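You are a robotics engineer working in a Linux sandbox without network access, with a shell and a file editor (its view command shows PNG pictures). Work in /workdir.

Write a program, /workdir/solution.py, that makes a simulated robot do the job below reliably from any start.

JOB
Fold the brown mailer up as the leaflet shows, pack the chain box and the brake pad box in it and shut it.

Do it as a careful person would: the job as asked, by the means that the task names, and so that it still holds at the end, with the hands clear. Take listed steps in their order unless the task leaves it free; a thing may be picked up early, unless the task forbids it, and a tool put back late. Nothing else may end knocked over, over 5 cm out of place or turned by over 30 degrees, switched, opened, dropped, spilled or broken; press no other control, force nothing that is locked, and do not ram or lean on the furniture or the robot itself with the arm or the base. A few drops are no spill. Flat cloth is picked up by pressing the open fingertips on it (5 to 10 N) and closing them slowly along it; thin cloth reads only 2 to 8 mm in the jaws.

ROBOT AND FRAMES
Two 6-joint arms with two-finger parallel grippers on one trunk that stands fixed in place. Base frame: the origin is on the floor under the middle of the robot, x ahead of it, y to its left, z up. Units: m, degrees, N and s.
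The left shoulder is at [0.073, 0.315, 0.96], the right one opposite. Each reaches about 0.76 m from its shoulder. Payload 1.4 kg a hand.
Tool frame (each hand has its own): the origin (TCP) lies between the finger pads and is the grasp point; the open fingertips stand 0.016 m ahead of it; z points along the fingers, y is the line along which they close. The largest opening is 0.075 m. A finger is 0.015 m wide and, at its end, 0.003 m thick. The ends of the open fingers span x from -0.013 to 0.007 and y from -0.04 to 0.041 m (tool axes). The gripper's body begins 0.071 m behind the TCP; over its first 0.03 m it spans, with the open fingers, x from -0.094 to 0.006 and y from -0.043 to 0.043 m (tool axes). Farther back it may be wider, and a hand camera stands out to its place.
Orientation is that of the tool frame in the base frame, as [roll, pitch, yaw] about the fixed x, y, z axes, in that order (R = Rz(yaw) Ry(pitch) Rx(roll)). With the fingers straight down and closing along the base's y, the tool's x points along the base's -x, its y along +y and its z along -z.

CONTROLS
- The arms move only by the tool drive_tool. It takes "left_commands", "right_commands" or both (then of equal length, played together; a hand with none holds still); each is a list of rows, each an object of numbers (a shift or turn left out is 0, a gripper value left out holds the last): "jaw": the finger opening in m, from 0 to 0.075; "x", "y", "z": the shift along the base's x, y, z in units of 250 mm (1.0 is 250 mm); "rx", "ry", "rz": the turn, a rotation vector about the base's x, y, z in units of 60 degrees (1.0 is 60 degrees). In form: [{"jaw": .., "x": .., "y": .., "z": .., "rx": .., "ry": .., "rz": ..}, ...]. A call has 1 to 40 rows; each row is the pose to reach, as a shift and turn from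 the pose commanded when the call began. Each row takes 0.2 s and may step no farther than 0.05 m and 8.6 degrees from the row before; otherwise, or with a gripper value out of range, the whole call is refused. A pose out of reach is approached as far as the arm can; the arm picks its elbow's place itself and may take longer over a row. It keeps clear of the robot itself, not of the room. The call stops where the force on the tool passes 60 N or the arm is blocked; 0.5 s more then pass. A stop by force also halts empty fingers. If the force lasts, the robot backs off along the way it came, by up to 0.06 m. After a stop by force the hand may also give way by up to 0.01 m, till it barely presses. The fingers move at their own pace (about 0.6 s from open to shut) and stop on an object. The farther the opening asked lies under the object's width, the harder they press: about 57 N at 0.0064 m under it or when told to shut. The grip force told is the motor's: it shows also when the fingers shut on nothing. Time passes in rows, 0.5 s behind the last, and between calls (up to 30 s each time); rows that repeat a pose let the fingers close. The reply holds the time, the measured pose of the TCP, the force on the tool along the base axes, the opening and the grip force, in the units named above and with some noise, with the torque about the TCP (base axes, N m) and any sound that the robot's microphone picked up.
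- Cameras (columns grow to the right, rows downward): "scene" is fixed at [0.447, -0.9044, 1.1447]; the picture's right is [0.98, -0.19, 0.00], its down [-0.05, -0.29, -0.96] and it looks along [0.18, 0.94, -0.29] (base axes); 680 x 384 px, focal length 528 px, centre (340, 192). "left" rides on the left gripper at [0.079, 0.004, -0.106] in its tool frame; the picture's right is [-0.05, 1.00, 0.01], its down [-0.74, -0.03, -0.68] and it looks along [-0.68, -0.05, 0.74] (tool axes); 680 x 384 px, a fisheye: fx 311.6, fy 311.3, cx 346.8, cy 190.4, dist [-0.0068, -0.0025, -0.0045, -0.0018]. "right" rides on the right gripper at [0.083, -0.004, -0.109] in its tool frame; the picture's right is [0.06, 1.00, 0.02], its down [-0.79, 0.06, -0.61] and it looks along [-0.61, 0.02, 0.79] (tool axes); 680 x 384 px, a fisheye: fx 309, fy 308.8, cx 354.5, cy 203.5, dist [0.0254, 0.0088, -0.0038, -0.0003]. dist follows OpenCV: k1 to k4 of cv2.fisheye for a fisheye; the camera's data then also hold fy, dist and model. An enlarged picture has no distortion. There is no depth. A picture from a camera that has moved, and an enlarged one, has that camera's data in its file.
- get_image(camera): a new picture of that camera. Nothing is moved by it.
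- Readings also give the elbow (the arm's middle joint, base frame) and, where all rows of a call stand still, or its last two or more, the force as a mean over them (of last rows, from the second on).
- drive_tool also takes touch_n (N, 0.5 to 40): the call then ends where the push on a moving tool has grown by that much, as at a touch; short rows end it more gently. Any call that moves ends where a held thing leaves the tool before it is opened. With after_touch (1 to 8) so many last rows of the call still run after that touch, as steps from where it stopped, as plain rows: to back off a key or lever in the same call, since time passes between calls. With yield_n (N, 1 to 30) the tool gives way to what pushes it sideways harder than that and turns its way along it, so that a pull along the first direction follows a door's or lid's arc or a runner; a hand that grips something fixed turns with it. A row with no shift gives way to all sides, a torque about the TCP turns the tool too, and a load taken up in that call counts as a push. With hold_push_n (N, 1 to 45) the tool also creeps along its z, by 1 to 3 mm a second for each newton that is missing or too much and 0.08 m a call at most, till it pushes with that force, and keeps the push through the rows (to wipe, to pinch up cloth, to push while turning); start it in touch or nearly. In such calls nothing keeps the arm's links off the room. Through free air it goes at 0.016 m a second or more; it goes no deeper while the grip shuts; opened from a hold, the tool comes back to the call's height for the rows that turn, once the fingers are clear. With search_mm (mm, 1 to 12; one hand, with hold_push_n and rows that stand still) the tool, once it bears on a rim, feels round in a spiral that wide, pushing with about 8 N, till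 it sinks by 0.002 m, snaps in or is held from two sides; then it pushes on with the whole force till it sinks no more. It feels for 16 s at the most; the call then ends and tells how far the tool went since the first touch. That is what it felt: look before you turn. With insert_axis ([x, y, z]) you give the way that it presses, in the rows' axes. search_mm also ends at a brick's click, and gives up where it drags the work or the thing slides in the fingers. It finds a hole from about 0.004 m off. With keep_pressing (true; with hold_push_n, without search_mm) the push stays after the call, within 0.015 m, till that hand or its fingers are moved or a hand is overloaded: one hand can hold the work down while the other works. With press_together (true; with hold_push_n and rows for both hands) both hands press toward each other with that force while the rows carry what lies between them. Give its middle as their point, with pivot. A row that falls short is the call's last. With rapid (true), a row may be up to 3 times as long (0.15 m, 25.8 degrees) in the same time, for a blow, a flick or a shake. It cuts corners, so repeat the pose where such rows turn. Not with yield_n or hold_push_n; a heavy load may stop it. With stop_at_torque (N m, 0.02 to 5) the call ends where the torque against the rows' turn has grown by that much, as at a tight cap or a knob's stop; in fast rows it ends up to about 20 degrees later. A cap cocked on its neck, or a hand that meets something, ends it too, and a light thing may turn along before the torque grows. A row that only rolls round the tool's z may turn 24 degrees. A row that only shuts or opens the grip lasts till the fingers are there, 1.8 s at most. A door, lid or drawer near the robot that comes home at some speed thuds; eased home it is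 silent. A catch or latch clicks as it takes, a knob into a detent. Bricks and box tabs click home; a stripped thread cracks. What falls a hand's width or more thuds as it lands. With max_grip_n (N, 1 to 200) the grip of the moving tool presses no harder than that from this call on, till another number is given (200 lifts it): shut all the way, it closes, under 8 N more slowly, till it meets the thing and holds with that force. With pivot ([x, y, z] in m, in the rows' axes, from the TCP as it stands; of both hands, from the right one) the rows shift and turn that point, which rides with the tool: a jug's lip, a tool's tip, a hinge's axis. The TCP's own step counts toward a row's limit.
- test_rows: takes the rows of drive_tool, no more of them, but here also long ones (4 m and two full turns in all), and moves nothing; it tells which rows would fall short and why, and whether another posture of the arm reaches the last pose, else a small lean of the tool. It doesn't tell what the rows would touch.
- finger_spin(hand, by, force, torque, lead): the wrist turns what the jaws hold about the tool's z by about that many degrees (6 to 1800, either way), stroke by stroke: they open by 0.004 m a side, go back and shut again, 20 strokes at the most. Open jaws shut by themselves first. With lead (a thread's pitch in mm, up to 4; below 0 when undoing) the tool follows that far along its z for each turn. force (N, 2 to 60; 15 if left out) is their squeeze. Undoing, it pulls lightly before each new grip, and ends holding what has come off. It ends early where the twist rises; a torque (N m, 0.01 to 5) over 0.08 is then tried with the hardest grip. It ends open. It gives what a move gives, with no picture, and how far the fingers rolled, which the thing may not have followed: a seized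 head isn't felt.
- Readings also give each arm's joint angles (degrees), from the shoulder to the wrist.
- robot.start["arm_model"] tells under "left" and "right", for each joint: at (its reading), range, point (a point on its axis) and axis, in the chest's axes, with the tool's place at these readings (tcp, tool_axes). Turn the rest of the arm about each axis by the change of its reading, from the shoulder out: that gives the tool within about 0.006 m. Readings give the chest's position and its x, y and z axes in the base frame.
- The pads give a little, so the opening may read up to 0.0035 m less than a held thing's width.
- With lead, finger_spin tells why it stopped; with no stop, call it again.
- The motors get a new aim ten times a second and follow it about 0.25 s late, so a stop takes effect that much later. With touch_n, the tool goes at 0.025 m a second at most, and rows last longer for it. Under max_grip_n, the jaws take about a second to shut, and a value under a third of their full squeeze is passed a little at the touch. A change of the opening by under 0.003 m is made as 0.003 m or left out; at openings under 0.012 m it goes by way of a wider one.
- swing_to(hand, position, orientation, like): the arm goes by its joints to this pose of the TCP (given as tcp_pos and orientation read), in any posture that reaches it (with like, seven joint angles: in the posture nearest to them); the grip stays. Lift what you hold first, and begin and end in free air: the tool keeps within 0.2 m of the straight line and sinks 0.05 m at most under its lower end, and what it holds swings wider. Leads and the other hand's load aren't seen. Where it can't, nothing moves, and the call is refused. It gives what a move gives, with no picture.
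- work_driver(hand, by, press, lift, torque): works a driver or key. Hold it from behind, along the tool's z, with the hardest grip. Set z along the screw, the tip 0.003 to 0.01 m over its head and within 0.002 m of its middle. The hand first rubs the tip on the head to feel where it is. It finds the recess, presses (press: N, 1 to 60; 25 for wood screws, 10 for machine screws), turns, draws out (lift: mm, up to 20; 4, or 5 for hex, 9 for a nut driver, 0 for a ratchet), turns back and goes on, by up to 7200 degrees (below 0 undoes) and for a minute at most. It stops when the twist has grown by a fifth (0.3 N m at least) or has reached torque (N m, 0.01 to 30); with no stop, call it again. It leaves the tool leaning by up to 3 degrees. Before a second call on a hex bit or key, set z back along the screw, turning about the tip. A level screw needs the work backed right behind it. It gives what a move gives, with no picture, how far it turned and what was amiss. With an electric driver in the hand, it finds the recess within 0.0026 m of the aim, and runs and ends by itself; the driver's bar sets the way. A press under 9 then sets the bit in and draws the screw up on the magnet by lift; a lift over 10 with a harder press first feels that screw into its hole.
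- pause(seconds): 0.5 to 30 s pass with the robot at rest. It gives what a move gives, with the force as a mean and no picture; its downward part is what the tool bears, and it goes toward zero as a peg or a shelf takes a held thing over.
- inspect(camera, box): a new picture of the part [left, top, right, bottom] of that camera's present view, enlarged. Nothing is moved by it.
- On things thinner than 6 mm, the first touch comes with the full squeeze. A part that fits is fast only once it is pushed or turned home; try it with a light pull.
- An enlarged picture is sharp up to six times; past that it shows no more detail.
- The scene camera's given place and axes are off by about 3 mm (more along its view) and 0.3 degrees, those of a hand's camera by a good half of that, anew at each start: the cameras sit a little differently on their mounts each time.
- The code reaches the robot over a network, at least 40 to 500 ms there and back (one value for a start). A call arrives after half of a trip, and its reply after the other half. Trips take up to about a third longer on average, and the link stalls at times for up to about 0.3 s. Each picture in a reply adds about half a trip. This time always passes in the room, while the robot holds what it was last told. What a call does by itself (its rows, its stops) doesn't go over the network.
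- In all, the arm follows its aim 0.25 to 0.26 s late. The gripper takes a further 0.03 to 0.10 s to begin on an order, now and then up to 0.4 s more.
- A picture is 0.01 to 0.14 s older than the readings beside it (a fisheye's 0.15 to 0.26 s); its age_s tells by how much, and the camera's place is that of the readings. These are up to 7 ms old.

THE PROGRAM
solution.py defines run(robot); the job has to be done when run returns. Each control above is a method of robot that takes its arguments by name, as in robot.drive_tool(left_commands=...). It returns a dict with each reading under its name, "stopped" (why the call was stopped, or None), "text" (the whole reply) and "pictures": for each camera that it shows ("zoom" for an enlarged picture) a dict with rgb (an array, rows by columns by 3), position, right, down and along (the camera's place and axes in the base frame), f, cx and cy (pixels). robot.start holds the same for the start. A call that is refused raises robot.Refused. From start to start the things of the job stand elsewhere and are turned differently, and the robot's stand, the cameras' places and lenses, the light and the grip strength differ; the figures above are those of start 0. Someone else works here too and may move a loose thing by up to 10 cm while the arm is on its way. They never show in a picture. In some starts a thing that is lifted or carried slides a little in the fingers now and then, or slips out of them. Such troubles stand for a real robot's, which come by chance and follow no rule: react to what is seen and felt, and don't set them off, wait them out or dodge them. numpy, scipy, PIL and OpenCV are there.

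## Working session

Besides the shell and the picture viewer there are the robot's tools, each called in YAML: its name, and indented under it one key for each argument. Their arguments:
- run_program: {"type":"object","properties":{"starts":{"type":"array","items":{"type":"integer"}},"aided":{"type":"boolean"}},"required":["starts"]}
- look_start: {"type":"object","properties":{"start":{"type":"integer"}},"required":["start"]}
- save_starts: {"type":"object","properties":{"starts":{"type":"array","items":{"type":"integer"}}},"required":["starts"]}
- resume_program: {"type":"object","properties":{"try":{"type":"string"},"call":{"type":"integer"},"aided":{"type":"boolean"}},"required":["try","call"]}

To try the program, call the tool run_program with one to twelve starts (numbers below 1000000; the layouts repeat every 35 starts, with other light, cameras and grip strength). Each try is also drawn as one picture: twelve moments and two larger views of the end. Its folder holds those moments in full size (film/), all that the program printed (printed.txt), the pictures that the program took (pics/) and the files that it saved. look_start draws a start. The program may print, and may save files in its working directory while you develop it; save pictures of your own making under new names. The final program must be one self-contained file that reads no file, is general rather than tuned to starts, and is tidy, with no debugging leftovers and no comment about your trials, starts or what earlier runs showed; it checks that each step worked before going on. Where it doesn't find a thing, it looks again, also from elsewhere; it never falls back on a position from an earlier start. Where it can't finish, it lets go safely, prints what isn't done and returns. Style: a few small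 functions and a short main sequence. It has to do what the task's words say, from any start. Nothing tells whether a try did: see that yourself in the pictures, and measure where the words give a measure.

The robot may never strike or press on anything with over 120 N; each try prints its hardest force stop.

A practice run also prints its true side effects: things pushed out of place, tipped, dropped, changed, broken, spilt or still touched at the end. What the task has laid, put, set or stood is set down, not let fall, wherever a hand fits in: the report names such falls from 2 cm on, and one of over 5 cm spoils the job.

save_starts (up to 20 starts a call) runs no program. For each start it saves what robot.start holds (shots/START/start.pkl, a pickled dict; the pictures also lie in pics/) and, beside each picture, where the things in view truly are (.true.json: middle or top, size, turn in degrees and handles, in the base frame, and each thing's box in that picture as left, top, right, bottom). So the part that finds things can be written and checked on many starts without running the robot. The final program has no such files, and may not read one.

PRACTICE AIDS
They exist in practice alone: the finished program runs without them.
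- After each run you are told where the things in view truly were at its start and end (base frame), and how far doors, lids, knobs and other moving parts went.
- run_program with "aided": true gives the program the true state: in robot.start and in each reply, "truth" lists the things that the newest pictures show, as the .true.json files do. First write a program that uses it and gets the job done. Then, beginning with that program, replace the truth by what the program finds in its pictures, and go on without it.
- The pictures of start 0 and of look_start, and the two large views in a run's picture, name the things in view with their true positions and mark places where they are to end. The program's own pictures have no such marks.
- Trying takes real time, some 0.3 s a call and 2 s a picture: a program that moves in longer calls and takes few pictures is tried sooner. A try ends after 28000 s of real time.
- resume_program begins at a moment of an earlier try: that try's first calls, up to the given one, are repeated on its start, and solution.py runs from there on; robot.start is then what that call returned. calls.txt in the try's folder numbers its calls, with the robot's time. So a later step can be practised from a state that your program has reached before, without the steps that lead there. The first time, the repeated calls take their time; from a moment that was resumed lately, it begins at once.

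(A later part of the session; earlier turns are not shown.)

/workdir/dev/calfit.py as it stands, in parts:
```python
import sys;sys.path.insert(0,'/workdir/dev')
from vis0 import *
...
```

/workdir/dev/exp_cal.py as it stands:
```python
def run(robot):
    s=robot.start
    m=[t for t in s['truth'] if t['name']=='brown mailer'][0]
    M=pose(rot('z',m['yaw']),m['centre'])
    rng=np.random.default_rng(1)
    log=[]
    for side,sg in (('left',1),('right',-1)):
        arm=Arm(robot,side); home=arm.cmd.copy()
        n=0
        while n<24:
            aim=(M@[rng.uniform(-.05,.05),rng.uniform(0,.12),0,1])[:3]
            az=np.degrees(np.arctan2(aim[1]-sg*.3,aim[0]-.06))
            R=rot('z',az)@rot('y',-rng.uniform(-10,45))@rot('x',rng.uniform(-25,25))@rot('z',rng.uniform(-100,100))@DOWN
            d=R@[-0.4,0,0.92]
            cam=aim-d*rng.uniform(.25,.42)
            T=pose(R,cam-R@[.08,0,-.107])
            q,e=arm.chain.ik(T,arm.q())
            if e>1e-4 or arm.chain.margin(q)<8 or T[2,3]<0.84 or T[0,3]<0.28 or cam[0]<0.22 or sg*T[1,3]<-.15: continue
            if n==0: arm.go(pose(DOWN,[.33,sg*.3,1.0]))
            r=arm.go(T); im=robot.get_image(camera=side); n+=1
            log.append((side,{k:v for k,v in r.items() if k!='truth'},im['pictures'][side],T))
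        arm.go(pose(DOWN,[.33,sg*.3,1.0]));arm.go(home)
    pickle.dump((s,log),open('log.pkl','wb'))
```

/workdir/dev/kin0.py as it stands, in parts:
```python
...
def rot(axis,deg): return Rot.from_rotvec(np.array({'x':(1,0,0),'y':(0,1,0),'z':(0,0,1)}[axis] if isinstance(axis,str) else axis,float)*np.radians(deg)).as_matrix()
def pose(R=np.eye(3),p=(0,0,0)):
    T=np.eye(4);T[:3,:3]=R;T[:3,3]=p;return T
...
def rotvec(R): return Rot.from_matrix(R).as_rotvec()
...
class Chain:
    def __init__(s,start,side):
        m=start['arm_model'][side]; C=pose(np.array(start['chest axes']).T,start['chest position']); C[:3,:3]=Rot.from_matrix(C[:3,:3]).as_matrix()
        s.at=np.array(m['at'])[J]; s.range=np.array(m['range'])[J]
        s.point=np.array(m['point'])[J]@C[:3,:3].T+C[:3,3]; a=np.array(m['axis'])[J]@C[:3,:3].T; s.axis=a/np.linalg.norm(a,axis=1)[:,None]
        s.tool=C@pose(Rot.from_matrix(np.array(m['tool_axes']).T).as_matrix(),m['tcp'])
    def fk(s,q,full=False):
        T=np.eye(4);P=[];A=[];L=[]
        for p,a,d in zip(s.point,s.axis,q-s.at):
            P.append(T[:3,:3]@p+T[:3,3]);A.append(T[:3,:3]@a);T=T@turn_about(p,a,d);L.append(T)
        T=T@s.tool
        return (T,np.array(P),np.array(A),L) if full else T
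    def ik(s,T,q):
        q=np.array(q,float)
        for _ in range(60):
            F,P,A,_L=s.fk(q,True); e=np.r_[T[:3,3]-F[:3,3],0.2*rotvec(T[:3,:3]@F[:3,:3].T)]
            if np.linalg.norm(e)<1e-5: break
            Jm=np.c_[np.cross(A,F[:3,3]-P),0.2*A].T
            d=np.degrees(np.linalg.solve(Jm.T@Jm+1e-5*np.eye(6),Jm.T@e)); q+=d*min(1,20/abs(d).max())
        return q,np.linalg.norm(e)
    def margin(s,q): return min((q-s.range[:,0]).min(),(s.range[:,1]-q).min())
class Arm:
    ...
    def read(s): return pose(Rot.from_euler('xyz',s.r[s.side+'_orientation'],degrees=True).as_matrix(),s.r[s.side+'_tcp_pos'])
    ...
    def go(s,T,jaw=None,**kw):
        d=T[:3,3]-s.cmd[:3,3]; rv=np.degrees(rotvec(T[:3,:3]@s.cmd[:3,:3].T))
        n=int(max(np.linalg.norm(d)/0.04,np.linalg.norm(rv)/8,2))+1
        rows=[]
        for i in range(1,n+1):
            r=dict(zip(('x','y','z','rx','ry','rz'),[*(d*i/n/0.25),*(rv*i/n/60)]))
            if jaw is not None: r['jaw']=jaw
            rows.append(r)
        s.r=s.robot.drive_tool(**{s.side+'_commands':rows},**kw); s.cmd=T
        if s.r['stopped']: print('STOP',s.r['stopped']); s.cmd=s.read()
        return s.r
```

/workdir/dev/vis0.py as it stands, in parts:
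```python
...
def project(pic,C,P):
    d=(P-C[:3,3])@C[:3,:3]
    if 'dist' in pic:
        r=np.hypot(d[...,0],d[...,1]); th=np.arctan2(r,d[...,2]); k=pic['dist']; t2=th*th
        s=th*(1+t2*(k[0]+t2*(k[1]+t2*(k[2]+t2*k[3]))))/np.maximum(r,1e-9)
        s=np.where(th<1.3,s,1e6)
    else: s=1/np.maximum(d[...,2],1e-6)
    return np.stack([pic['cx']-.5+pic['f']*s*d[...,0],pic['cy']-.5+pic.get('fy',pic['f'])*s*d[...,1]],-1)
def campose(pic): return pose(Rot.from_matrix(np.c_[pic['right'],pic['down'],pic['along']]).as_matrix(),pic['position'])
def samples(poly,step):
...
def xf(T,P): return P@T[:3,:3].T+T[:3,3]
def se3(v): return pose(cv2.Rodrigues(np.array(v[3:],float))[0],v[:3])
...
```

```bash
cd /workdir && cat >> dev/calfit.py <<'E'
    pickle.dump((x,M@se3(x[:6]*[1e-3,1e-3,1e-3,0,0,.01745])),open(f'/workdir/dev/cal{st}.pkl','wb'))
E
python3 dev/calfit.py gb | grep chi; cat > dev/lab.py <<'E'
import sys;sys.path.insert(0,'/workdir/dev')
from vis0 import *
np.set_printoptions(precision=1,suppress=True,linewidth=200)
inv=np.linalg.inv
def gravity(ch,q):
    T,P,A,L=ch.fk(q,True)
    pts=[(P[1]+P[2])/2,(P[2]+P[3])/2,(P[3]+P[4])/2,P[5]-0.04*T[:3,2],xf(T,np.array([-.04,0,-.09]))]
    ms=[1.47,.98,.47,.4,.7]
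    tau=np.zeros(6)
    for j in range(6):
        for k in range(max(j-1,0),5): tau[j]+=A[j]@np.cross(pts[k]-P[j],[0,0,-9.81*ms[k]])
    return tau
TIP=np.array([0.0015,0,0.016])
def tip(p,R,y=0):
    """pose (mailer frame, mm) of tool with tip point at p"""
    return pose(R,np.array(p)/1000-R@(TIP+[0,y/1000,0]))
def interp(A,B,f):
    R=Rot.from_rotvec(rotvec(B[:3,:3]@A[:3,:3].T)*f).as_matrix()@A[:3,:3]
    return pose(R,xf(A,TIP)*(1-f)+xf(B,TIP)*f-R@TIP)
class Hand(Arm):
    def __init__(s,lab,side,y):
        Arm.__init__(s,lab.robot,side); s.lab=lab; s.y=y; s.B=inv(lab.M)@se3(y[30:]*[1e-3,1e-3,1e-3,.01745,.01745,0]); s.qc=s.q(); s.goal=s.true(); s.jaw=s.r[side+'_grip_width']
    def dq(s,q): return s.y[:6]+s.y[12:18]*gravity(s.chain,q)
    def true(s,T=None):
        q,_=s.chain.ik(s.read() if T is None else T,s.q()); return s.B@s.chain.fk(q+s.dq(q))
    def tocmd(s,T):
        q,e=s.chain.ik(inv(s.B)@T,s.qc); q=q-s.dq(q); s.qc=q
        if e>1e-3 or s.chain.margin(q)<0: print('UNREACH',s.side,q,e)
        return s.chain.fk(q)
    def tipnow(s): return xf(s.true(),TIP)*1000
    def force(s): return s.lab.M[:3,:3].T@s.r[s.side+'_wrist_force']
    def path(s,Ts,v=0.03,w=7.5):
        out=[];A=s.goal
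        for B in Ts:
            n=int(np.ceil(max(np.linalg.norm(xf(A,TIP)-xf(B,TIP))/v,np.degrees(np.linalg.norm(rotvec(B[:3,:3]@A[:3,:3].T)))/w,.5)))
            out+=[interp(A,B,(i+1)/n) for i in range(n)];A=B
        return out
    def go(s,*Ts,v=0.03,w=7.5,jaw=None,**kw):
        return s.lab.drive({s:s.path(Ts,v,w)},{s:jaw},**kw)
    def by(s,d,**kw): return s.go(pose(np.eye(3),np.array(d)/1000)@s.goal,**kw)
SHORT=lambda n:''.join(w[0] for w in n.replace('brown mailer ','').split())
class Lab:
    def __init__(s,robot,st):
        s.robot=robot; x,s.M=pickle.load(open(f'/workdir/dev/cal{st}.pkl','rb'))
        if 'arm_model' not in robot.start: robot.start['arm_model']=pickle.load(open(f'/workdir/shots/{st}/start.pkl','rb'))['arm_model']
        s.scene=pickle.load(open(f'/workdir/shots/{st}/start.pkl','rb'))['pictures']['scene']
        s.L=Hand(s,'left',x[6:42]); s.R=Hand(s,'right',x[42:]); s.n=0; s.r=robot.start; s.calls=0
    def drive(s,paths,jaws={},**kw):
        n=max(len(p) for p in paths.values())
        for k in range(0,n,40):
            args={};new={}
            for h,p in paths.items():
                rows=[]
                for i in range(k,min(n,k+40)):
                    T=p[min(i,len(p)-1)]; C=h.tocmd(T)
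                    r=dict(zip(('x','y','z','rx','ry','rz'),[*((C-h.cmd)[:3,3]/0.25),*(np.degrees(rotvec(C[:3,:3]@h.cmd[:3,:3].T))/60)]))
                    j=jaws.get(h)
                    if j is not None: r['jaw']=(j if np.isscalar(j) else j[min(i,len(j)-1)])/1000
                    rows.append(r)
                args[h.side+'_commands']=rows;new[h]=(C,T)
            r=s.robot.drive_tool(**args,**kw); s.r=s.L.r=s.R.r=r; s.calls+=1
            extra=[l for l in r['text'].split('\n') if not l.startswith(('left_','right_','chest','time_s','left joints','right joints'))]
            if extra: print('   >>',extra)
            for h in paths:
                h.cmd,h.goal=new[h]
                if r['stopped'] or 'out of reach' in r['text'] or 'hold_push_n' in kw: h.cmd=h.read();h.goal=h.true()
            if r['stopped']: break
        return r
    def pause(s,t): s.r=s.L.r=s.R.r=s.robot.pause(seconds=t); s.calls+=1
    def state(s):
        T={t['name']:t for t in s.r.get('truth',[])}; out=''
        if 'brown mailer' in T:
            m=T['brown mailer']; s.mpose=inv(s.M)@pose(rot('z',m['yaw']),np.array(m['centre'])+[0,0,.0015])
            out=f"M{s.mpose[:3,3]*1000} yaw {np.degrees(rotvec(s.mpose[:3,:3])[2]):.0f} tilt {m.get('tilt')} "
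        s.ang={SHORT(n):t['now'] for n,t in T.items() if 'now' in t}
        return out+' '.join(f'{k}={v:.0f}' for k,v in sorted(s.ang.items()) if abs(v)>.5)
    def log(s,msg,*hands):
        print(f"#{s.calls} {s.r.get('time_s')} {msg}",*[f"{h.side[0]} {h.tipnow()} e{h.tipnow()-1000*xf(h.goal,TIP)} F{h.force()} w{1000*h.r[h.side+'_grip_width']:.1f}" for h in hands],s.state())
    def shot(s,P=(0,20,30),half=150,msg=''):
        sc=s.scene; u=project(sc,campose(sc),xf(s.M,np.array(P)/1000)); w=sc['f']*half/1000/np.linalg.norm(s.M[:3,3]-sc['position'])
        r=s.robot.inspect(camera='scene',box=[u[0]-w,u[1]-w,u[0]+w,u[1]+w]); s.calls+=1
        s.save(r['pictures']['zoom'],msg)
    def view(s,side,msg=''):
        s.save(s.robot.get_image(camera=side)['pictures'][side],msg); s.calls+=1
    def save(s,pic,msg):
        im=pic['rgb'][...,::-1].copy(); cv2.putText(im,f'{s.n} {msg}',(5,20),0,.6,(0,255,255),2); cv2.imwrite(f's{s.n:03d}.png',im); s.n+=1
def O(cam,lean=0,toward=0):
    """fingers down, camera boom toward azimuth cam (mailer frame); hand's body leans by lean toward azimuth 'toward'"""
    R=rot('z',cam)@np.diag([1.,-1,-1]); a=np.radians(toward)
    return rot([-np.sin(a),np.cos(a),0],lean)@R
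E
cat > dev/sheet.py <<'E'
import sys,glob,cv2,numpy as np,os
d=sys.argv[1] if len(sys.argv)>1 and sys.argv[1]!='-' else sorted(glob.glob('/workdir/runs/*'))[-1]
fs=sorted(glob.glob(d+'/s[0-9]*.png'))
if len(sys.argv)>2: fs=[fs[i] for i in eval('np.r_['+sys.argv[2]+']') if i<len(fs)]
ims=[cv2.imread(f) for f in fs]
c=2 if len(ims)<=4 else 3
if len(ims)>6: ims=[cv2.resize(i,None,fx=.75,fy=.75,interpolation=cv2.INTER_AREA) for i in ims]
if len(ims)>12: c=4
while len(ims)%c: ims.append(ims[0]*0)
cv2.imwrite('/tmp/s.png',np.vstack([np.hstack(ims[i:i+c]) for i in range(0,len(ims),c)])); print(d,len(fs))
E
cat > solution.py <<'E'
import sys;sys.path.insert(0,'/workdir/dev')
from lab import *
def run(robot):
    b=Lab(robot,1);L,R=b.L,b.R
    L.go(tip([-60,0,60],O(-90)),jaw=0); L.go(tip([-60,0,8],O(-90))); b.log('above',L)
    L.by([0,0,-20],v=.003,touch_n=5); b.log('touch',L)
    b.pause(1); b.log('pause',L)
    for i in range(3): L.by([0,0,-2]); b.log('press',L)
    b.pause(3); b.log('pause',L)
    o=O(-90,20,0)
    R.go(tip([240,0,60],o),jaw=0);R.go(tip([240,0,4],o)); b.log('above',R)
    for z in (2,0,-2,-4): R.go(tip([240,0,z],o)); b.log('down',R)
    for x in (232,228,225,222,220): R.go(tip([x,0,-3],o)); b.log('in',R)
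    b.shot([200,0,0],60)
    for a in (3,6,10,15,20,30):
        R.go(tip([93.3+127*np.cos(np.radians(a)),0,-3+127*np.sin(np.radians(a))],O(-90,20,0)),v=.005); b.log(f'lift {a}',R)
    b.shot([160,0,30],90)
    R.by([20,0,10]); b.log('off',L,R)
    b.pause(2);b.log('later')
E
```

```text
24 gb 48 chi 1.58 sd [0.85 0.87 0.78 0.13 0.13 0.15] M [-0.33 -1.34  0.54  1.35]
27 gb 48 chi 1.12 sd [0.47 0.68 0.4  0.09 0.06 0.12] M [ 0.99 -2.62  0.35 -1.03]
1 gb 48 chi 1.22 sd [0.69 0.64 0.44 0.12 0.09 0.13] M [-0.12 -2.18  0.02  0.45]
13 gb 24 chi 0.98 sd [0.45 0.59 0.5  0.09 0.09 0.12] M [-0.37 -0.67  0.12  0.53]
```

run_program:
  starts: [1]
  aided: true

```text
start 1: the program ran to its end; ended at 35 s after 29 calls; force stops 0; side effects: wm box is still touched; picture: runs/007_start1/film.png
truly, at the start (base frame, m): brown mailer middle [0.404, -0.023, 0.743], turned -88.0 degrees; chain box middle [0.486, 0.253, 0.751], turned 136.0 degrees; brown mailer inside top [0.408, -0.022, 0.744], turned -88.0 degrees; brake pad box middle [0.362, -0.309, 0.75], turned 136.0 degrees; brown mailer left front ear middle [0.315, 0.088, 0.743], turned to -0.0 degrees (shut 90.0, open 0.0); brown mailer right front ear middle [0.324, -0.14, 0.743], turned to -0.0 degrees (shut 90.0, open 0.0); brown mailer right wall top middle [0.41, -0.182, 0.743], turned to 0.0 degrees (shut 90.0, open 0.0); brown mailer right inner wall middle [0.411, -0.217, 0.743], turned to 0.0 degrees (shut 90.0, open 0.0); brown mailer left outer wall middle [0.399, 0.102, 0.743], turned to -0.0 degrees (shut 90.0, open 0.0); brown mailer right outer wall middle [0.409, -0.147, 0.743], turned to -0.0 degrees (shut 90.0, open 0.0); brown mailer left wall top middle [0.398, 0.137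, 0.743], turned to 0.0 degrees (shut 90.0, open 0.0); brown mailer front wall middle [0.319, -0.026, 0.743], turned to 0.0 degrees (shut 90.0, open 0.0); brown mailer left inner wall middle [0.396, 0.171, 0.743], turned to 0.0 degrees (shut 90.0, open 0.0); brown mailer left back ear middle [0.483, 0.094, 0.743], turned to 0.0 degrees (shut 90.0, open 0.0); brown mailer right back ear middle [0.492, -0.133, 0.743], turned to 0.0 degrees (shut 90.0, open 0.0); brown mailer back wall middle [0.489, -0.019, 0.743], turned to -0.0 degrees (shut 90.0, open 0.0)
truly, at the end (base frame, m): brown mailer middle [0.404, -0.023, 0.743], turned -88.0 degrees; chain box middle [0.486, 0.253, 0.751], turned 136.0 degrees; brown mailer inside top [0.408, -0.022, 0.744], turned -88.0 degrees; brake pad box middle [0.362, -0.309, 0.75], turned 136.0 degrees; brown mailer left outer wall middle [0.399, 0.102, 0.743], turned to 0.0 degrees (shut 90.0, open 0.0); brown mailer right inner wall middle [0.411, -0.216, 0.743], turned to -0.0 degrees (shut 90.0, open 0.0); brown mailer left back ear middle [0.483, 0.094, 0.743], turned to 0.0 degrees (shut 90.0, open 0.0); brown mailer left wall top middle [0.398, 0.137, 0.743], turned to -0.0 degrees (shut 90.0, open 0.0); brown mailer back wall middle [0.489, -0.019, 0.743], turned to -0.0 degrees (shut 90.0, open 0.0); brown mailer left front ear middle [0.315, 0.088, 0.743], turned to 0.0 degrees (shut 90.0, open 0.0); brown mailer right wall top middle [0.41, -0.182, 0.743], turned to -0.0 degrees (shut 90.0, open 0.0); brown mailer front wall middle [0.319, -0.026, 0.743], turned to 0.0 degrees (shut 90.0, open 0.0); brown mailer right outer wall middle [0.409, -0.147, 0.743], turned to 0.0 degrees (shut 90.0, open 0.0); brown mailer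 left inner wall middle [0.396, 0.171, 0.743], turned to -0.0 degrees (shut 90.0, open 0.0); brown mailer right back ear middle [0.492, -0.133, 0.743], turned to 0.0 degrees (shut 90.0, open 0.0); brown mailer right front ear middle [0.324, -0.139, 0.743], turned to 0.0 degrees (shut 90.0, open 0.0)
truly, parts that move: brown mailer left front ear turns from 90 (shut) to 0 (open) degrees: -0 at the start, -0 to -0 on the way, 0 at the end; brown mailer right front ear turns from 90 (shut) to 0 (open) degrees: -0 at the start, -0 to -0 on the way, 0 at the end; brown mailer right wall top turns from 90 (shut) to 0 (open) degrees: 0 at the start, 0 to 0 on the way, -0 at the end; brown mailer right inner wall turns from 90 (shut) to 0 (open) degrees: 0 at the start, 0 to 0 on the way, -0 at the end; brown mailer left outer wall turns from 90 (shut) to 0 (open) degrees: -0 at the start, -0 to -0 on the way, 0 at the end; brown mailer right outer wall turns from 90 (shut) to 0 (open) degrees: -0 at the start, -0 to -0 on the way, 0 at the end; brown mailer left wall top turns from 90 (shut) to 0 (open) degrees: 0 at the start, 0 to 0 on the way, -0 at the end; brown mailer front wall turns from 90 (shut) to 0 (open) degrees: 0 at the start, 0 to 0 on the way, 0 at the end
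0.1   0.7   1.2] e[-0.2 -0.1 -0.3] F[-0.3  0.   0.2] w0.0 M[ 0.1  2.2 -0. ] yaw -0 tilt 0 
#5 7.2 press l [-59.9   0.5   0.1] e[-0.  -0.2  0.6] F[0.4 0.2 3. ] w0.0 M[ 0.1  2.2 -0. ] yaw -0 tilt 0 
#6 8.0 press l [-59.9   0.4  -0.2] e[-0.  -0.4  2.3] F[1.7 4.1 7.9] w0.0 M[ 0.1  2.2 -0. ] yaw -0 tilt 0 
#7 8.9 press l [-60.3   0.2  -0.8] e[-0.4 -0.5  3.7] F[-1.5 -2.   7.6] w0.0 M[ 0.1  2.2 -0. ] yaw -0 tilt 0 
#8 12.6 pause l [-60.3   0.2  -0.7] e[-0.4 -0.5  3.8] F[-1.  -0.7  8. ] w0.0 M[ 0.1  2.2 -0. ] yaw -0 tilt 0 
#10 15.5 above r [238.1   0.3   3.7] e[-1.9  0.3 -0.3] F[ 0.9 -0.1  2.3] w0.0 M[ 0.1  2.2 -0. ] yaw -0 tilt 0 
#11 16.3 down r [239.4  -0.1   2.5] e[-0.6 -0.1  0.5] F[ 0.8 -0.1  0.9] w0.0 M[ 0.1  2.2 -0. ] yaw -0 tilt 0 
#12 17.2 down r [239.1  -1.2   0. ] e[-0.9 -1.2  0. ] F[-0.4 -2.9  1.6] w0.0 M[ 0.1  2.2 -0. ] yaw -0 tilt 0 
#13 18.1 down r [238.9  -0.9  -1.7] e[-1.1 -0.9  0.3] F[-0.3 -0.3  1.4] w0.0 M[ 0.1  2.2 -0. ] yaw -0 tilt 0 
#14 18.9 down r [239.5  -0.7  -2.4] e[-0.5 -0.7  1.6] F[ 0.5 -1.8  3.9] w0.0 M[ 0.1  2.2 -0. ] yaw -0 tilt 0 
#15 19.9 in r [236.9  -1.2  -2.2] e[ 4.9 -1.2  0.8] F[ 3.8 -2.2  3.8] w0.0 M[ 0.1  2.2 -0. ] yaw -0 tilt 0 
#16 20.8 in r [233.8  -1.2  -2.1] e[ 5.8 -1.2  0.9] F[5.  1.7 2.2] w0.0 M[ 0.1  2.2 -0. ] yaw -0 tilt 0 
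#17 21.6 in r [233.3  -1.2  -2.6] e[ 8.3 -1.2  0.4] F[ 4.5 -1.4  4. ] w0.0 M[ 0.1  2.2 -0. ] yaw -0 tilt 0 
#18 22.5 in r [233.   -1.1  -2.5] e[11.  -1.1  0.5] F[8.  0.8 6.4] w0.0 M[ 0.1  2.2 -0. ] yaw -0 tilt 0 
#19 23.3 in r [232.8  -1.2  -2.7] e[12.8 -1.2  0.3] F[8.2 1.5 8.8] w0.0 M[ 0.1  2.2 -0. ] yaw -0 tilt 0 
#21 24.6 lift 3 r [223.   -1.    1.7] e[ 2.9 -1.  -1.9] F[ 0.6 -0.2 -0.1] w0.0 M[ 0.1  2.2 -0. ] yaw -0 tilt 0 
#22 25.7 lift 6 r [221.    0.4   8.2] e[ 1.4  0.4 -2. ] F[ 0.2  3.3 -1.4] w0.0 M[ 0.1  2.2 -0. ] yaw -0 tilt 0 
#23 26.8 lift 10 r [220.5  -0.4  16.9] e[ 2.1 -0.4 -2.1] F[ 1.9  1.5 -0.9] w0.0 M[ 0.1  2.2 -0. ] yaw -0 tilt 0 
#24 28.0 lift 15 r [217.7  -1.1  27.8] e[ 1.8 -1.1 -2.1] F[ 0.4 -0.4 -1.3] w0.0 M[ 0.1  2.2 -0. ] yaw -0 tilt 0 
#25 29.3 lift 20 r [214.   -0.2  40. ] e[ 1.4 -0.2 -0.4] F[ 0.4  3.9 -1.5] w0.0 M[ 0.1  2.2 -0. ] yaw -0 tilt 0 
#26 31.0 lift 30 r [203.9  -0.5  57.8] e[ 0.6 -0.5 -2.7] F[ 0.3  0.7 -1.5] w0.0 M[ 0.1  2.2 -0. ] yaw -0 tilt 0 
#28 32.0 off l [-60.   -0.   -0.7] e[-0.1 -0.7  3.8] F[-0.3 -0.5  8.6] w0.0 r [223.4  -0.5  67.4] e[ 0.1 -0.5 -3.1] F[-0.3 -0.7 -1.1] w0.0 M[ 0.1  2.2 -0. ] yaw -0 tilt 0 
#29 34.7 later M[ 0.1  2.2 -0. ] yaw -0 tilt 0
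```

```bash
cd /workdir && head -5 runs/007_start1/printed.txt | cut -c1-300; python3 - <<'E'
s=open('dev/lab.py').read()
s=s.replace("""                h.cmd,h.goal=new[h]
""","""                h.cmd,h.goal=new[h]; s.rec.append((h.side,h.qc,h.q(),r[h.side+'_wrist_force'],r[h.side+'_torque'],r['stopped']))
""").replace("s.calls=0","s.calls=0; s.rec=[]")
open('dev/lab.py','w').write(s)
E
cat > solution.py <<'E'
import sys;sys.path.insert(0,'/workdir/dev')
from lab import *
def run(robot):
    b=Lab(robot,1);L,R=b.L,b.R
    rng=np.random.default_rng(0)
    for H,p,o in ((L,[-170,100,0],O(-90)),(R,[180,130,0],O(0,20,-45))):
        H.go(tip(np.add(p,[0,0,60]),o),jaw=0); H.go(tip(np.add(p,[0,0,3]),o)); 
        H.go(tip(np.add(p,[0,0,-13]),o),v=.004)
        for i in range(25):
            H.go(tip(np.add(p,[0,0,-13])+rng.uniform(-1,1,3)*[10,10,3],rot('z',rng.uniform(-5,5))@o))
        H.go(tip(np.add(p,[0,0,30]),o))
        for i in range(8):
            H.by([0.7,0,0]); b.log('small',H)
    pickle.dump(b.rec,open('rec.pkl','wb'))
E
```

```text
#2 2.9 above l [-59.6   1.9   9. ] e[0.4 1.9 1. ] F[-0.7 -1.   1.2] w0.0 M[ 0.1  2.2 -0. ] yaw -0 tilt 0 
   >> ["stopped in row 6 (left hand): the force on the tool changed by as much as was asked; the commanded pose now lies on the row's line, as far along as the tool got"]
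#3 4.7 touch l [-59.9   0.7   1.5] e[0. 0. 0.] F[ 0.1 -0.3  0.5] w0.0 M[ 0.1  2.2 -0. ] yaw -0 tilt 0 
#4 6.3 pause l [-60.1   0.7   1.2] e[-0.2 -0.1 -0.3] F[-0.3  0.   0.2] w0.0 M[ 0.1  2.2 -0. ] yaw -0 tilt 0 
#5 7.2 press l [-59.9   0.5   0.1] e[-0.  -0.2  0.6] F[0.4 0.2 3. ] w0.0 M[ 0.1  2.2 -0. ] yaw -0 tilt 0 
```

run_program:
  starts: [1]

```text
start 1: the program ran to its end; ended at 71 s after 74 calls; force stops 0; side effects: none; picture: runs/008_start1/film.png
truly, at the start (base frame, m): brown mailer middle [0.404, -0.023, 0.743], turned -88.0 degrees; chain box middle [0.486, 0.253, 0.751], turned 136.0 degrees; brown mailer inside top [0.408, -0.022, 0.744], turned -88.0 degrees; brake pad box middle [0.362, -0.309, 0.75], turned 136.0 degrees; brown mailer left front ear middle [0.315, 0.088, 0.743], turned to -0.0 degrees (shut 90.0, open 0.0); brown mailer right front ear middle [0.324, -0.14, 0.743], turned to -0.0 degrees (shut 90.0, open 0.0); brown mailer right wall top middle [0.41, -0.182, 0.743], turned to 0.0 degrees (shut 90.0, open 0.0); brown mailer right inner wall middle [0.411, -0.217, 0.743], turned to 0.0 degrees (shut 90.0, open 0.0); brown mailer left outer wall middle [0.399, 0.102, 0.743], turned to -0.0 degrees (shut 90.0, open 0.0); brown mailer right outer wall middle [0.409, -0.147, 0.743], turned to -0.0 degrees (shut 90.0, open 0.0); brown mailer left wall top middle [0.398, 0.137, 0.743], turned to 0.0 degrees (shut 90.0, open 0.0); brown mailer front wall middle [0.319, -0.026, 0.743], turned to 0.0 degrees (shut 90.0, open 0.0); brown mailer left inner wall middle [0.396, 0.171, 0.743], turned to 0.0 degrees (shut 90.0, open 0.0); brown mailer left back ear middle [0.483, 0.094, 0.743], turned to 0.0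 degrees (shut 90.0, open 0.0); brown mailer right back ear middle [0.492, -0.133, 0.743], turned to 0.0 degrees (shut 90.0, open 0.0); brown mailer back wall middle [0.489, -0.019, 0.743], turned to -0.0 degrees (shut 90.0, open 0.0)
truly, at the end (base frame, m): brown mailer middle [0.404, -0.023, 0.743], turned -88.0 degrees; chain box middle [0.486, 0.253, 0.751], turned 136.0 degrees; brown mailer inside top [0.408, -0.022, 0.744], turned -88.0 degrees; brake pad box middle [0.362, -0.309, 0.75], turned 136.0 degrees; brown mailer left back ear middle [0.483, 0.094, 0.743], turned to 0.0 degrees (shut 90.0, open 0.0); brown mailer right back ear middle [0.492, -0.133, 0.743], turned to 0.0 degrees (shut 90.0, open 0.0); brown mailer left lid wing middle [0.569, 0.089, 0.743], turned to 0.0 degrees (shut 90.0, open 0.0); brown mailer right lid wing middle [0.577, -0.121, 0.743], turned to 0.0 degrees (shut 90.0, open 0.0); brown mailer left wall top middle [0.398, 0.137, 0.743], turned to 0.0 degrees (shut 90.0, open 0.0); brown mailer left inner wall middle [0.396, 0.171, 0.743], turned to 0.0 degrees (shut 90.0, open 0.0); brown mailer left outer wall middle [0.399, 0.102, 0.743], turned to -0.0 degrees (shut 90.0, open 0.0); brown mailer right inner wall middle [0.411, -0.217, 0.743], turned to 0.0 degrees (shut 90.0, open 0.0); brown mailer right wall top middle [0.41, -0.182, 0.743], turned to 0.0 degrees (shut 90.0, open 0.0); brown mailer right outer wall middle [0.409, -0.147, 0.743], turned to -0.0 degrees (shut 90.0, open 0.0); brown mailer back wall middle [0.489, -0.019, 0.743], turned to -0.0 degrees (shut 90.0, open 0.0); brown mailer lid middle [0.573, -0.016, 0.743], turned to -0.0 degrees (shut 90.0, open 0.0)
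truly, parts that move: brown mailer left front ear turns from 90 (shut) to 0 (open) degrees: -0 at the start, -0 to -0 on the way, -0 at the end; brown mailer right front ear turns from 90 (shut) to 0 (open) degrees: -0 at the start, -0 to -0 on the way, -0 at the end; brown mailer right wall top turns from 90 (shut) to 0 (open) degrees: 0 at the start, 0 to 0 on the way, 0 at the end; brown mailer right inner wall turns from 90 (shut) to 0 (open) degrees: 0 at the start, 0 to 0 on the way, 0 at the end; brown mailer left outer wall turns from 90 (shut) to 0 (open) degrees: -0 at the start, -0 to -0 on the way, -0 at the end; brown mailer right outer wall turns from 90 (shut) to 0 (open) degrees: -0 at the start, -0 to -0 on the way, -0 at the end; brown mailer left wall top turns from 90 (shut) to 0 (open) degrees: 0 at the start, 0 to 0 on the way, 0 at the end; brown mailer front wall turns from 90 (shut) to 0 (open) degrees: 0 at the start, 0 to 0 on the way, 0 at the end
#30 28.9 small l [-168.5  101.1   31.1] e[0.8 1.1 1.1] F[-0.2 -0.8  0.5] w0.0 
#31 29.8 small l [-167.8  100.8   30.9] e[0.8 0.8 0.9] F[ 0.9  0.9 -1. ] w0.0 
#32 30.6 small l [-167.3  100.6   30.7] e[0.6 0.6 0.7] F[-0.6 -0.2 -0.5] w0.0 
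#33 31.5 small l [-166.4  100.4   30.9] e[0.8 0.4 0.9] F[ 0.4  0.5 -1.1] w0.0 
#34 32.4 small l [-166.4  100.4   30.9] e[0.1 0.4 0.9] F[ 0.4  0.7 -0.2] w0.0 
#35 33.2 small l [-165.5   99.9   30.9] e[ 0.3 -0.1  0.9] F[ 0.2  0.1 -0.1] w0.0 
#36 34.1 small l [-165.    99.7   30.9] e[ 0.1 -0.3  0.9] F[0.2 0.7 0.1] w0.0 
#37 35.0 small l [-164.   100.8   31.7] e[0.4 0.8 1.7] F[-1.2 -2.5  0.1] w0.0 
#67 65.2 small r [182.3 129.8  28.1] e[ 1.6 -0.2 -1.9] F[ 0.4 -1.3 -0.2] w0.0 
#68 66.1 small r [182.3 129.8  28.2] e[ 0.9 -0.2 -1.8] F[-0.7 -0.1 -0.6] w0.0 
#69 66.9 small r [182.5 130.   28.5] e[ 0.4  0.  -1.5] F[ 0.   0.  -0.5] w0.0 
#70 67.8 small r [182.9 130.   28.4] e[ 0.1  0.  -1.6] F[-1.4 -1.4  0.1] w0.0 
#71 68.7 small r [183.2 130.   28.6] e[-0.3 -0.  -1.4] F[ 0.1 -0.5 -1. ] w0.0 
#72 69.5 small r [184.3 130.7  29.2] e[ 0.1  0.7 -0.8] F[-0.6  2.1 -0.2] w0.0 
#73 70.4 small r [184.3 130.7  29.1] e[-0.6  0.7 -0.9] F[-0.5  0.7 -0.9] w0.0 
#74 71.3 small r [185.  130.5  29.1] e[-0.6  0.5 -0.9] F[-0.6  1.  -0.1] w0.0
```

```bash
cd /workdir && cat > /tmp/a.py <<'E'
import sys,glob;sys.path.insert(0,'/workdir/dev')
from lab import *
np.set_printoptions(precision=2)
rec=pickle.load(open(sorted(glob.glob('runs/*'))[-1]+'/rec.pkl','rb'));s=pickle.load(open('shots/1/start.pkl','rb'))
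for side in ('left','right'):
    ch=Chain(s,side);D=[];Tq=[]
    for sd,qc,q,F,Mo,st in rec:
        if sd!=side: continue
        T,P,A,_=ch.fk(q,True);Jm=np.c_[np.cross(A,T[:3,3]-P),A]
        D.append(np.radians(q-qc));Tq.append(Jm@np.r_[F,Mo])
    D=np.array(D);Tq=np.array(Tq)
    for j in range(6):
        k=np.polyfit(D[2:28,j],Tq[2:28,j],1);print(side,j,k,np.std(np.polyval(k,D[2:28,j])-Tq[2:28,j]).round(3),Tq[2:28,j].std().round(2),'free dq',np.degrees(D[28:,j]),'tq',Tq[28:,j])
E
python3 /tmp/a.py
```

```text
left 0 [164.55  -0.27] 0.32 0.66 free dq [-0.22 -0.09 -0.07 -0.14 -0.12 -0.19 -0.07 -0.14 -0.12] tq [-0.22  0.    0.29 -0.23  0.11  0.09  0.07  0.02 -0.09]
left 1 [140.32  -2.66] 2.014 2.06 free dq [ 0.33  0.26  0.28  0.2   0.12  0.04 -0.04 -0.13 -0.11] tq [-0.29 -0.08  0.24  0.29  0.38 -0.03  0.   -0.18  0.4 ]
left 2 [179.74  -0.43] 1.514 2.03 free dq [-0.83 -0.78 -0.62 -0.47 -0.31 -0.16  0.    0.16 -0.18] tq [-0.92  0.14 -0.13  0.22  0.04 -0.17 -0.04 -0.25  0.74]
left 3 [49.03 -0.66] 0.94 1.23 free dq [ 0.44  0.47  0.29  0.21  0.14  0.06 -0.02 -0.09  0.03] tq [-0.94  0.22 -0.32  0.08 -0.2  -0.19 -0.06 -0.19  0.64]
left 4 [14.39 -0.02] 0.111 0.22 free dq [-0.48 -0.48 -0.48 -0.48 -0.48 -0.48 -0.48 -0.48 -0.48] tq [ 0.05 -0.06 -0.13  0.08 -0.07 -0.09 -0.04 -0.05  0.03]
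left 5 [ 7.98 -0.03] 0.079 0.11 free dq [ 0.17  0.2   0.12  0.05 -0.03 -0.1  -0.08 -0.05 -0.03] tq [ 0.07  0.02  0.01 -0.03  0.01  0.    0.01 -0.03 -0.05]
right 0 [107.3    0.16] 0.464 0.51 free dq [-0.15 -0.16 -0.07  0.02  0.01  0.1  -0.01  0.08  0.07] tq [ 0.08 -0.13  0.35 -0.05  0.75 -0.03  0.1   0.17  0.18]
right 1 [201.98  -3.22] 1.253 1.62 free dq [0.05 0.07 0.09 0.12 0.14 0.16 0.18 0.2  0.22] tq [ 0.32  0.28  0.27  0.25  0.14  0.58 -0.33  0.25 -0.11]
right 2 [66.92 -2.14] 0.755 0.91 free dq [ 0.79  0.35  0.31  0.17  0.13  0.09 -0.04 -0.08 -0.12] tq [ 0.19  0.52  0.15  0.16  0.39  0.5  -0.79 -0.06 -0.34]
right 3 [20.63 -0.26] 0.443 0.66 free dq [-0.64 -0.44 -0.44 -0.34 -0.34 -0.34 -0.15 -0.15 -0.15] tq [ 0.01  0.3   0.03  0.05  0.26  0.21 -0.55 -0.16 -0.23]
right 4 [11.72 -0.03] 0.117 0.23 free dq [0.13 0.15 0.18 0.21 0.13 0.16 0.08 0.11 0.03] tq [-0.01  0.04 -0.09  0.05 -0.26  0.02 -0.03 -0.08 -0.04]
right 5 [6.18 0.03] 0.11 0.12 free dq [-0.12 -0.13  0.06  0.05  0.13  0.22  0.11  0.2   0.18] tq [ 0.01  0.07 -0.01  0.04  0.08  0.06 -0.07 -0.02 -0.03]
```

```bash
cd /workdir && cat > /tmp/a.py <<'E'
import sys,glob;sys.path.insert(0,'/workdir/dev')
from lab import *
np.set_printoptions(precision=2)
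rec=pickle.load(open(sorted(glob.glob('runs/*'))[-1]+'/rec.pkl','rb'));s=pickle.load(open('shots/1/start.pkl','rb'))
for side in ('left',):
    ch=Chain(s,side)
    for sd,qc,q,F,Mo,st in rec[:18]:
        if sd!=side: continue
        T,P,A,_=ch.fk(q,True);Jm=np.c_[np.cross(A,T[:3,3]-P),A]
        print((1000*(T-ch.fk(qc))[:3,3]).round(1),F,'dq',np.degrees(np.radians(q-qc)),'tq',Jm@np.r_[F,Mo])
E
python3 /tmp/a.py
```

```text
[3.  1.5 1.1] [-7.4, 1.6, 0.3] dq [-0.3   0.43 -1.11  0.42 -0.08 -0.12] tq [ 0.39  0.88  1.91  1.8  -0.07 -0.08]
[2.3 0.1 2. ] [0.3, 1.2, 1.2] dq [-0.13  0.46 -1.37  0.86 -0.08 -0.04] tq [-0.56 -0.46 -0.17  0.12  0.22 -0.07]
[0.9 0.7 8.2] [4.9, -1.6, 11.1] dq [-0.13 -0.68 -0.6   1.23 -0.08 -0.14] tq [-0.02 -5.95 -3.84 -0.79 -0.2   0.06]
[ 5.3  2.5 11.2] [6.3, -0.7, 14.5] dq [-0.33 -0.98 -0.86  0.99  0.42 -0.2 ] tq [-0.74 -7.62 -4.85 -0.89  0.05  0.11]
[-6.8  4.6  7.7] [-6.4, 3.1, 9.5] dq [ 0.   -0.87  0.17  2.35  0.62 -0.8 ] tq [-0.37 -2.89  0.13  2.02  0.09 -0.18]
[-6.5  1.1  6.7] [-6.5, 1.9, 7.5] dq [ 0.08 -0.2  -0.87  2.82  0.02  0.44] tq [ 0.16 -2.02  0.47  1.91 -0.09 -0.09]
[9.  6.5 7.9] [6.3, 1.9, 12.7] dq [-0.45 -0.61 -0.93  0.18  1.53 -1.22] tq [-1.7  -6.67 -4.28 -0.82  0.58 -0.21]
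[-0.1  6.7  9. ] [-3.8, 4.1, 13.4] dq [-0.25 -0.88 -0.36  1.69  1.22 -1.08] tq [-1.14 -4.9  -1.15  1.77  0.34 -0.29]
[ 8.  -4.6  8.1] [5.3, -1.4, 10.2] dq [ 0.24 -0.83 -0.59 -0.64 -0.09 -0.14] tq [-0.15 -5.6  -3.89 -1.01 -0.05  0.06]
[2.7 2.5 5.3] [-4.3, 2.9, 8.3] dq [-0.16 -0.52 -0.32  0.38  0.42 -0.88] tq [-0.55 -2.69 -0.15  1.47  0.1  -0.22]
[-2.1  3.2  6.9] [-3.8, 2.3, 8.6] dq [-0.11 -0.85  0.14  1.27  0.52 -0.01] tq [-0.49 -3.01 -0.47  1.32  0.13 -0.05]
[-1.4 -3.4  8.4] [4.1, -3.1, 10.0] dq [ 0.26 -0.58 -0.76  1.58 -0.39  0.54] tq [ 0.77 -5.51 -3.6  -0.84 -0.36  0.14]
[-5.5  0.8  6.5] [-6.0, 2.4, 5.8] dq [-0.03 -0.71  0.11  1.75 -0.49 -0.42] tq [-0.14 -1.32  0.74  1.76 -0.   -0.13]
[3.9 1.2 7.9] [6.5, 0.0, 11.8] dq [-0.06 -0.77 -0.49  0.5   0.52 -0.35] tq [-0.96 -6.44 -4.32 -1.02  0.19 -0.03]
[-4.8  0.3  9.8] [-5.4, 1.5, 9.3] dq [ 0.2  -0.79 -0.54  2.48  0.11 -0.25] tq [ 0.24 -3.1  -0.27  1.64 -0.14 -0.18]
[-3.3 -3.9  7.1] [4.5, -2.1, 6.7] dq [ 0.29 -0.45 -0.64  1.73 -0.59  0.88] tq [ 0.24 -4.03 -2.91 -0.95 -0.13  0.13]
[8.3 6.8 9.1] [6.3, 1.5, 14.8] dq [-0.4  -0.64 -1.13  0.72  1.93 -0.41] tq [-1.67 -7.62 -4.73 -0.75  0.45 -0.05]
[-4.   1.4  9.2] [-5.2, 2.8, 11.4] dq [ 0.11 -0.78 -0.46  2.28  0.41  0.18] tq [-0.49 -3.98 -0.61  1.79  0.15 -0.09]
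```

```bash
cd /workdir && cat > solution.py <<'E'
import sys;sys.path.insert(0,'/workdir/dev')
from lab import *
def run(robot):
    b=Lab(robot,1);L,R=b.L,b.R
    L.go(tip([-60,0,60],O(-90)),jaw=0); L.go(tip([-60,0,8],O(-90))); L.go(tip([-60,0,-10],O(-90)),v=.005);b.log('press',L)
    for lean in (55,35):
        o=O(-90,lean,0); y=-20
        t=lambda x,z:tip([x,0,z],o,y)
        R.go(t(240,40),jaw=40);R.go(t(229,5)); R.go(t(229,-4),v=.002);b.log('down',R)
        b.shot([220,0,5],35)
        R.go(t(215,-3),v=.002);b.log('in',R)
        b.shot([220,0,5],35)
        for z in (-1,1,4,8):
            R.go(t(215,z),v=.0007); b.log(f'lift {z}',R)
        b.shot([220,0,5],35)
        R.go(t(205,8),v=.002); b.log(f'in',R)
        R.go(t(245,8),v=.005); b.log(f'off',R)
E
```

```text
(no output)
```

run_program:
  starts: [1]
  aided: true

```text
start 1: the program ran to its end; ended at 40 s after 29 calls; force stops 0; side effects: wm box is still touched; picture: runs/009_start1/film.png
truly, at the start (base frame, m): brown mailer middle [0.404, -0.023, 0.743], turned -88.0 degrees; chain box middle [0.486, 0.253, 0.751], turned 136.0 degrees; brown mailer inside top [0.408, -0.022, 0.744], turned -88.0 degrees; brake pad box middle [0.362, -0.309, 0.75], turned 136.0 degrees; brown mailer left front ear middle [0.315, 0.088, 0.743], turned to -0.0 degrees (shut 90.0, open 0.0); brown mailer right front ear middle [0.324, -0.14, 0.743], turned to -0.0 degrees (shut 90.0, open 0.0); brown mailer right wall top middle [0.41, -0.182, 0.743], turned to 0.0 degrees (shut 90.0, open 0.0); brown mailer right inner wall middle [0.411, -0.217, 0.743], turned to 0.0 degrees (shut 90.0, open 0.0); brown mailer left outer wall middle [0.399, 0.102, 0.743], turned to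 -0.0 degrees (shut 90.0, open 0.0); brown mailer right outer wall middle [0.409, -0.147, 0.743], turned to -0.0 degrees (shut 90.0, open 0.0); brown mailer left wall top middle [0.398, 0.137, 0.743], turned to 0.0 degrees (shut 90.0, open 0.0); brown mailer front wall middle [0.319, -0.026, 0.743], turned to 0.0 degrees (shut 90.0, open 0.0); brown mailer left inner wall middle [0.396, 0.171, 0.743], turned to 0.0 degrees (shut 90.0, open 0.0); brown mailer left back ear middle [0.483, 0.094, 0.743], turned to 0.0 degrees (shut 90.0, open 0.0); brown mailer right back ear middle [0.492, -0.133, 0.743], turned to 0.0 degrees (shut 90.0, open 0.0); brown mailer back wall middle [0.489, -0.019, 0.743], turned to -0.0 degrees (shut 90.0, open 0.0)
truly, at the end (base frame, m): brown mailer middle [0.402, -0.016, 0.743], turned -89.0 degrees; chain box middle [0.486, 0.253, 0.751], turned 136.0 degrees; brown mailer inside top [0.406, -0.016, 0.744], turned -89.0 degrees; brake pad box middle [0.362, -0.309, 0.75], turned 136.0 degrees; brown mailer right inner wall middle [0.406, -0.21, 0.744], turned to 0.1 degrees (shut 90.0, open 0.0); brown mailer left outer wall middle [0.398, 0.109, 0.743], turned to 0.0 degrees (shut 90.0, open 0.0); brown mailer right wall top middle [0.406, -0.176, 0.744], turned to 0.3 degrees (shut 90.0, open 0.0); brown mailer left back ear middle [0.483, 0.1, 0.743], turned to 0.0 degrees (shut 90.0, open 0.0); brown mailer back wall middle [0.487, -0.014, 0.743], turned to 0.0 degrees (shut 90.0, open 0.0); brown mailer left wall top middle [0.398, 0.144, 0.743], turned to -0.0 degrees (shut 90.0, open 0.0); brown mailer left front ear middle [0.315, 0.096, 0.743], turned to 0.0 degrees (shut 90.0, open 0.0); brown mailer front wall middle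 [0.316, -0.018, 0.743], turned to 0.0 degrees (shut 90.0, open 0.0); brown mailer right outer wall middle [0.405, -0.141, 0.743], turned to 0.8 degrees (shut 90.0, open 0.0); brown mailer left inner wall middle [0.397, 0.178, 0.743], turned to -0.0 degrees (shut 90.0, open 0.0); brown mailer right back ear middle [0.489, -0.128, 0.743], turned to 0.0 degrees (shut 90.0, open 0.0); brown mailer right front ear middle [0.32, -0.132, 0.743], turned to 0.0 degrees (shut 90.0, open 0.0)
truly, parts that move: brown mailer left front ear turns from 90 (shut) to 0 (open) degrees: -0 at the start, -0 to -0 on the way, 0 at the end; brown mailer right front ear turns from 90 (shut) to 0 (open) degrees: -0 at the start, -0 to -0 on the way, 0 at the end; brown mailer right wall top turns from 90 (shut) to 0 (open) degrees: 0 at the start, 0 to 0.3 on the way, 0.3 at the end; brown mailer right inner wall turns from 90 (shut) to 0 (open) degrees: 0 at the start, 0 to 0.1 on the way, 0.1 at the end; brown mailer left outer wall turns from 90 (shut) to 0 (open) degrees: -0 at the start, -0 to -0 on the way, 0 at the end; brown mailer right outer wall turns from 90 (shut) to 0 (open) degrees: -0 at the start, -0 to 0.8 on the way, 0.8 at the end; brown mailer left wall top turns from 90 (shut) to 0 (open) degrees: 0 at the start, 0 to 0 on the way, -0 at the end; brown mailer front wall turns from 90 (shut) to 0 (open) degrees: 0 at the start, 0 to 0 on the way, 0 at the end
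#3 4.3 press l [-59.5   0.1  -1. ] e[0.5 0.1 9. ] F[ 2.4  3.5 13.3] w0.0 M[ 0.1  2.2 -0. ] yaw -0 tilt 0 
#6 9.3 down r [217.2  -1.   15.4] e[-0.4 -1.   3. ] F[ 1.4 -1.7  5. ] w39.8 M[ 0.1  2.2 -0. ] yaw -0 tilt 0 
#8 11.8 in r [205.9  -2.7  15.7] e[ 2.4 -2.7  2.3] F[7.2 0.7 4.5] w39.8 M[-5.9  0.4 -0. ] yaw -1 tilt 0 
#10 13.3 lift -1 r [205.4  -2.3  15.9] e[ 1.9 -2.3  0.5] F[6.2 0.6 3.2] w40.2 M[-6.9  0.5 -0. ] yaw -1 tilt 0 
#11 14.6 lift 1 r [206.    0.1  15.8] e[ 2.4  0.1 -1.6] F[ 1.1 -4.1  1.6] w40.2 M[-6.9  0.5 -0. ] yaw -1 tilt 0 
#12 16.3 lift 4 r [206.   -0.   17.2] e[ 2.5 -0.  -3.1] F[ 3.2  1.4 -1.4] w40.2 M[-6.9  0.5 -0. ] yaw -1 tilt 0 
#13 18.2 lift 8 r [205.5   0.2  21.2] e[ 1.9  0.2 -3.2] F[-0.4 -0.7 -0.5] w40.2 M[-6.9  0.5 -0. ] yaw -1 tilt 0 row=1
#15 20.4 in r [194.1  -0.6  23.5] e[ 0.6 -0.6 -0.9] F[ 1.   2.5 -0.8] w40.2 M[-6.9  0.5 -0. ] yaw -1 tilt 0 row=1
#16 22.9 off r [233.6   0.3  24.6] e[0.1 0.3 0.3] F[ 1.   3.6 -1.9] w40.2 M[-6.9  0.5 -0. ] yaw -1 tilt 0 row=1
#19 26.8 down r [213.6  -0.2  10. ] e[ 1.  -0.2  2.5] F[ 1.3 -1.9  3.3] w40.2 M[-6.9  0.5 -0. ] yaw -1 tilt 0 row=1
#21 29.4 in r [210.5  -0.3   8.5] e[11.9 -0.3  0.1] F[11.5  2.6 12.4] w40.2 M[-6.9  0.5 -0. ] yaw -1 tilt 0 row=1
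#23 30.9 lift -1 r [210.6  -0.6   8.8] e[12.  -0.6 -1.7] F[11.   1.   8.7] w40.2 M[-6.9  0.5 -0. ] yaw -1 tilt 0 row=1
#24 32.2 lift 1 r [200.7  -1.1  12.2] e[ 2.  -1.1 -0.3] F[ 0.7 -0.1  1.6] w40.2 M[-6.9  0.5 -0. ] yaw -1 tilt 0 row=1
#25 33.8 lift 4 r [200.8  -0.   13.7] e[ 2.2 -0.  -1.7] F[ 0.2 -0.3  0.1] w40.2 M[-6.9  0.5 -0. ] yaw -1 tilt 0 row=1
#26 35.7 lift 8 r [200.1  -0.8  17.8] e[ 1.5 -0.8 -1.7] F[ 1.1  1.9 -1.5] w40.2 M[-6.9  0.5 -0. ] yaw -1 tilt 0 row=1
#28 37.9 in r [189.5  -0.5  17.4] e[ 0.9 -0.5 -2. ] F[ 1.6  0.5 -0.4] w40.2 M[-6.9  0.5 -0. ] yaw -1 tilt 0 row=1
#29 40.4 off r [228.3  -0.4  19. ] e[-0.3 -0.4 -0.4] F[-1.8 -1.2  1.2] w40.2 M[-6.9  0.5 -0. ] yaw -1 tilt 0 row=1
```

```bash
cd /workdir && python3 dev/sheet.py
```

```text
/workdir/runs/009_start1 6
```

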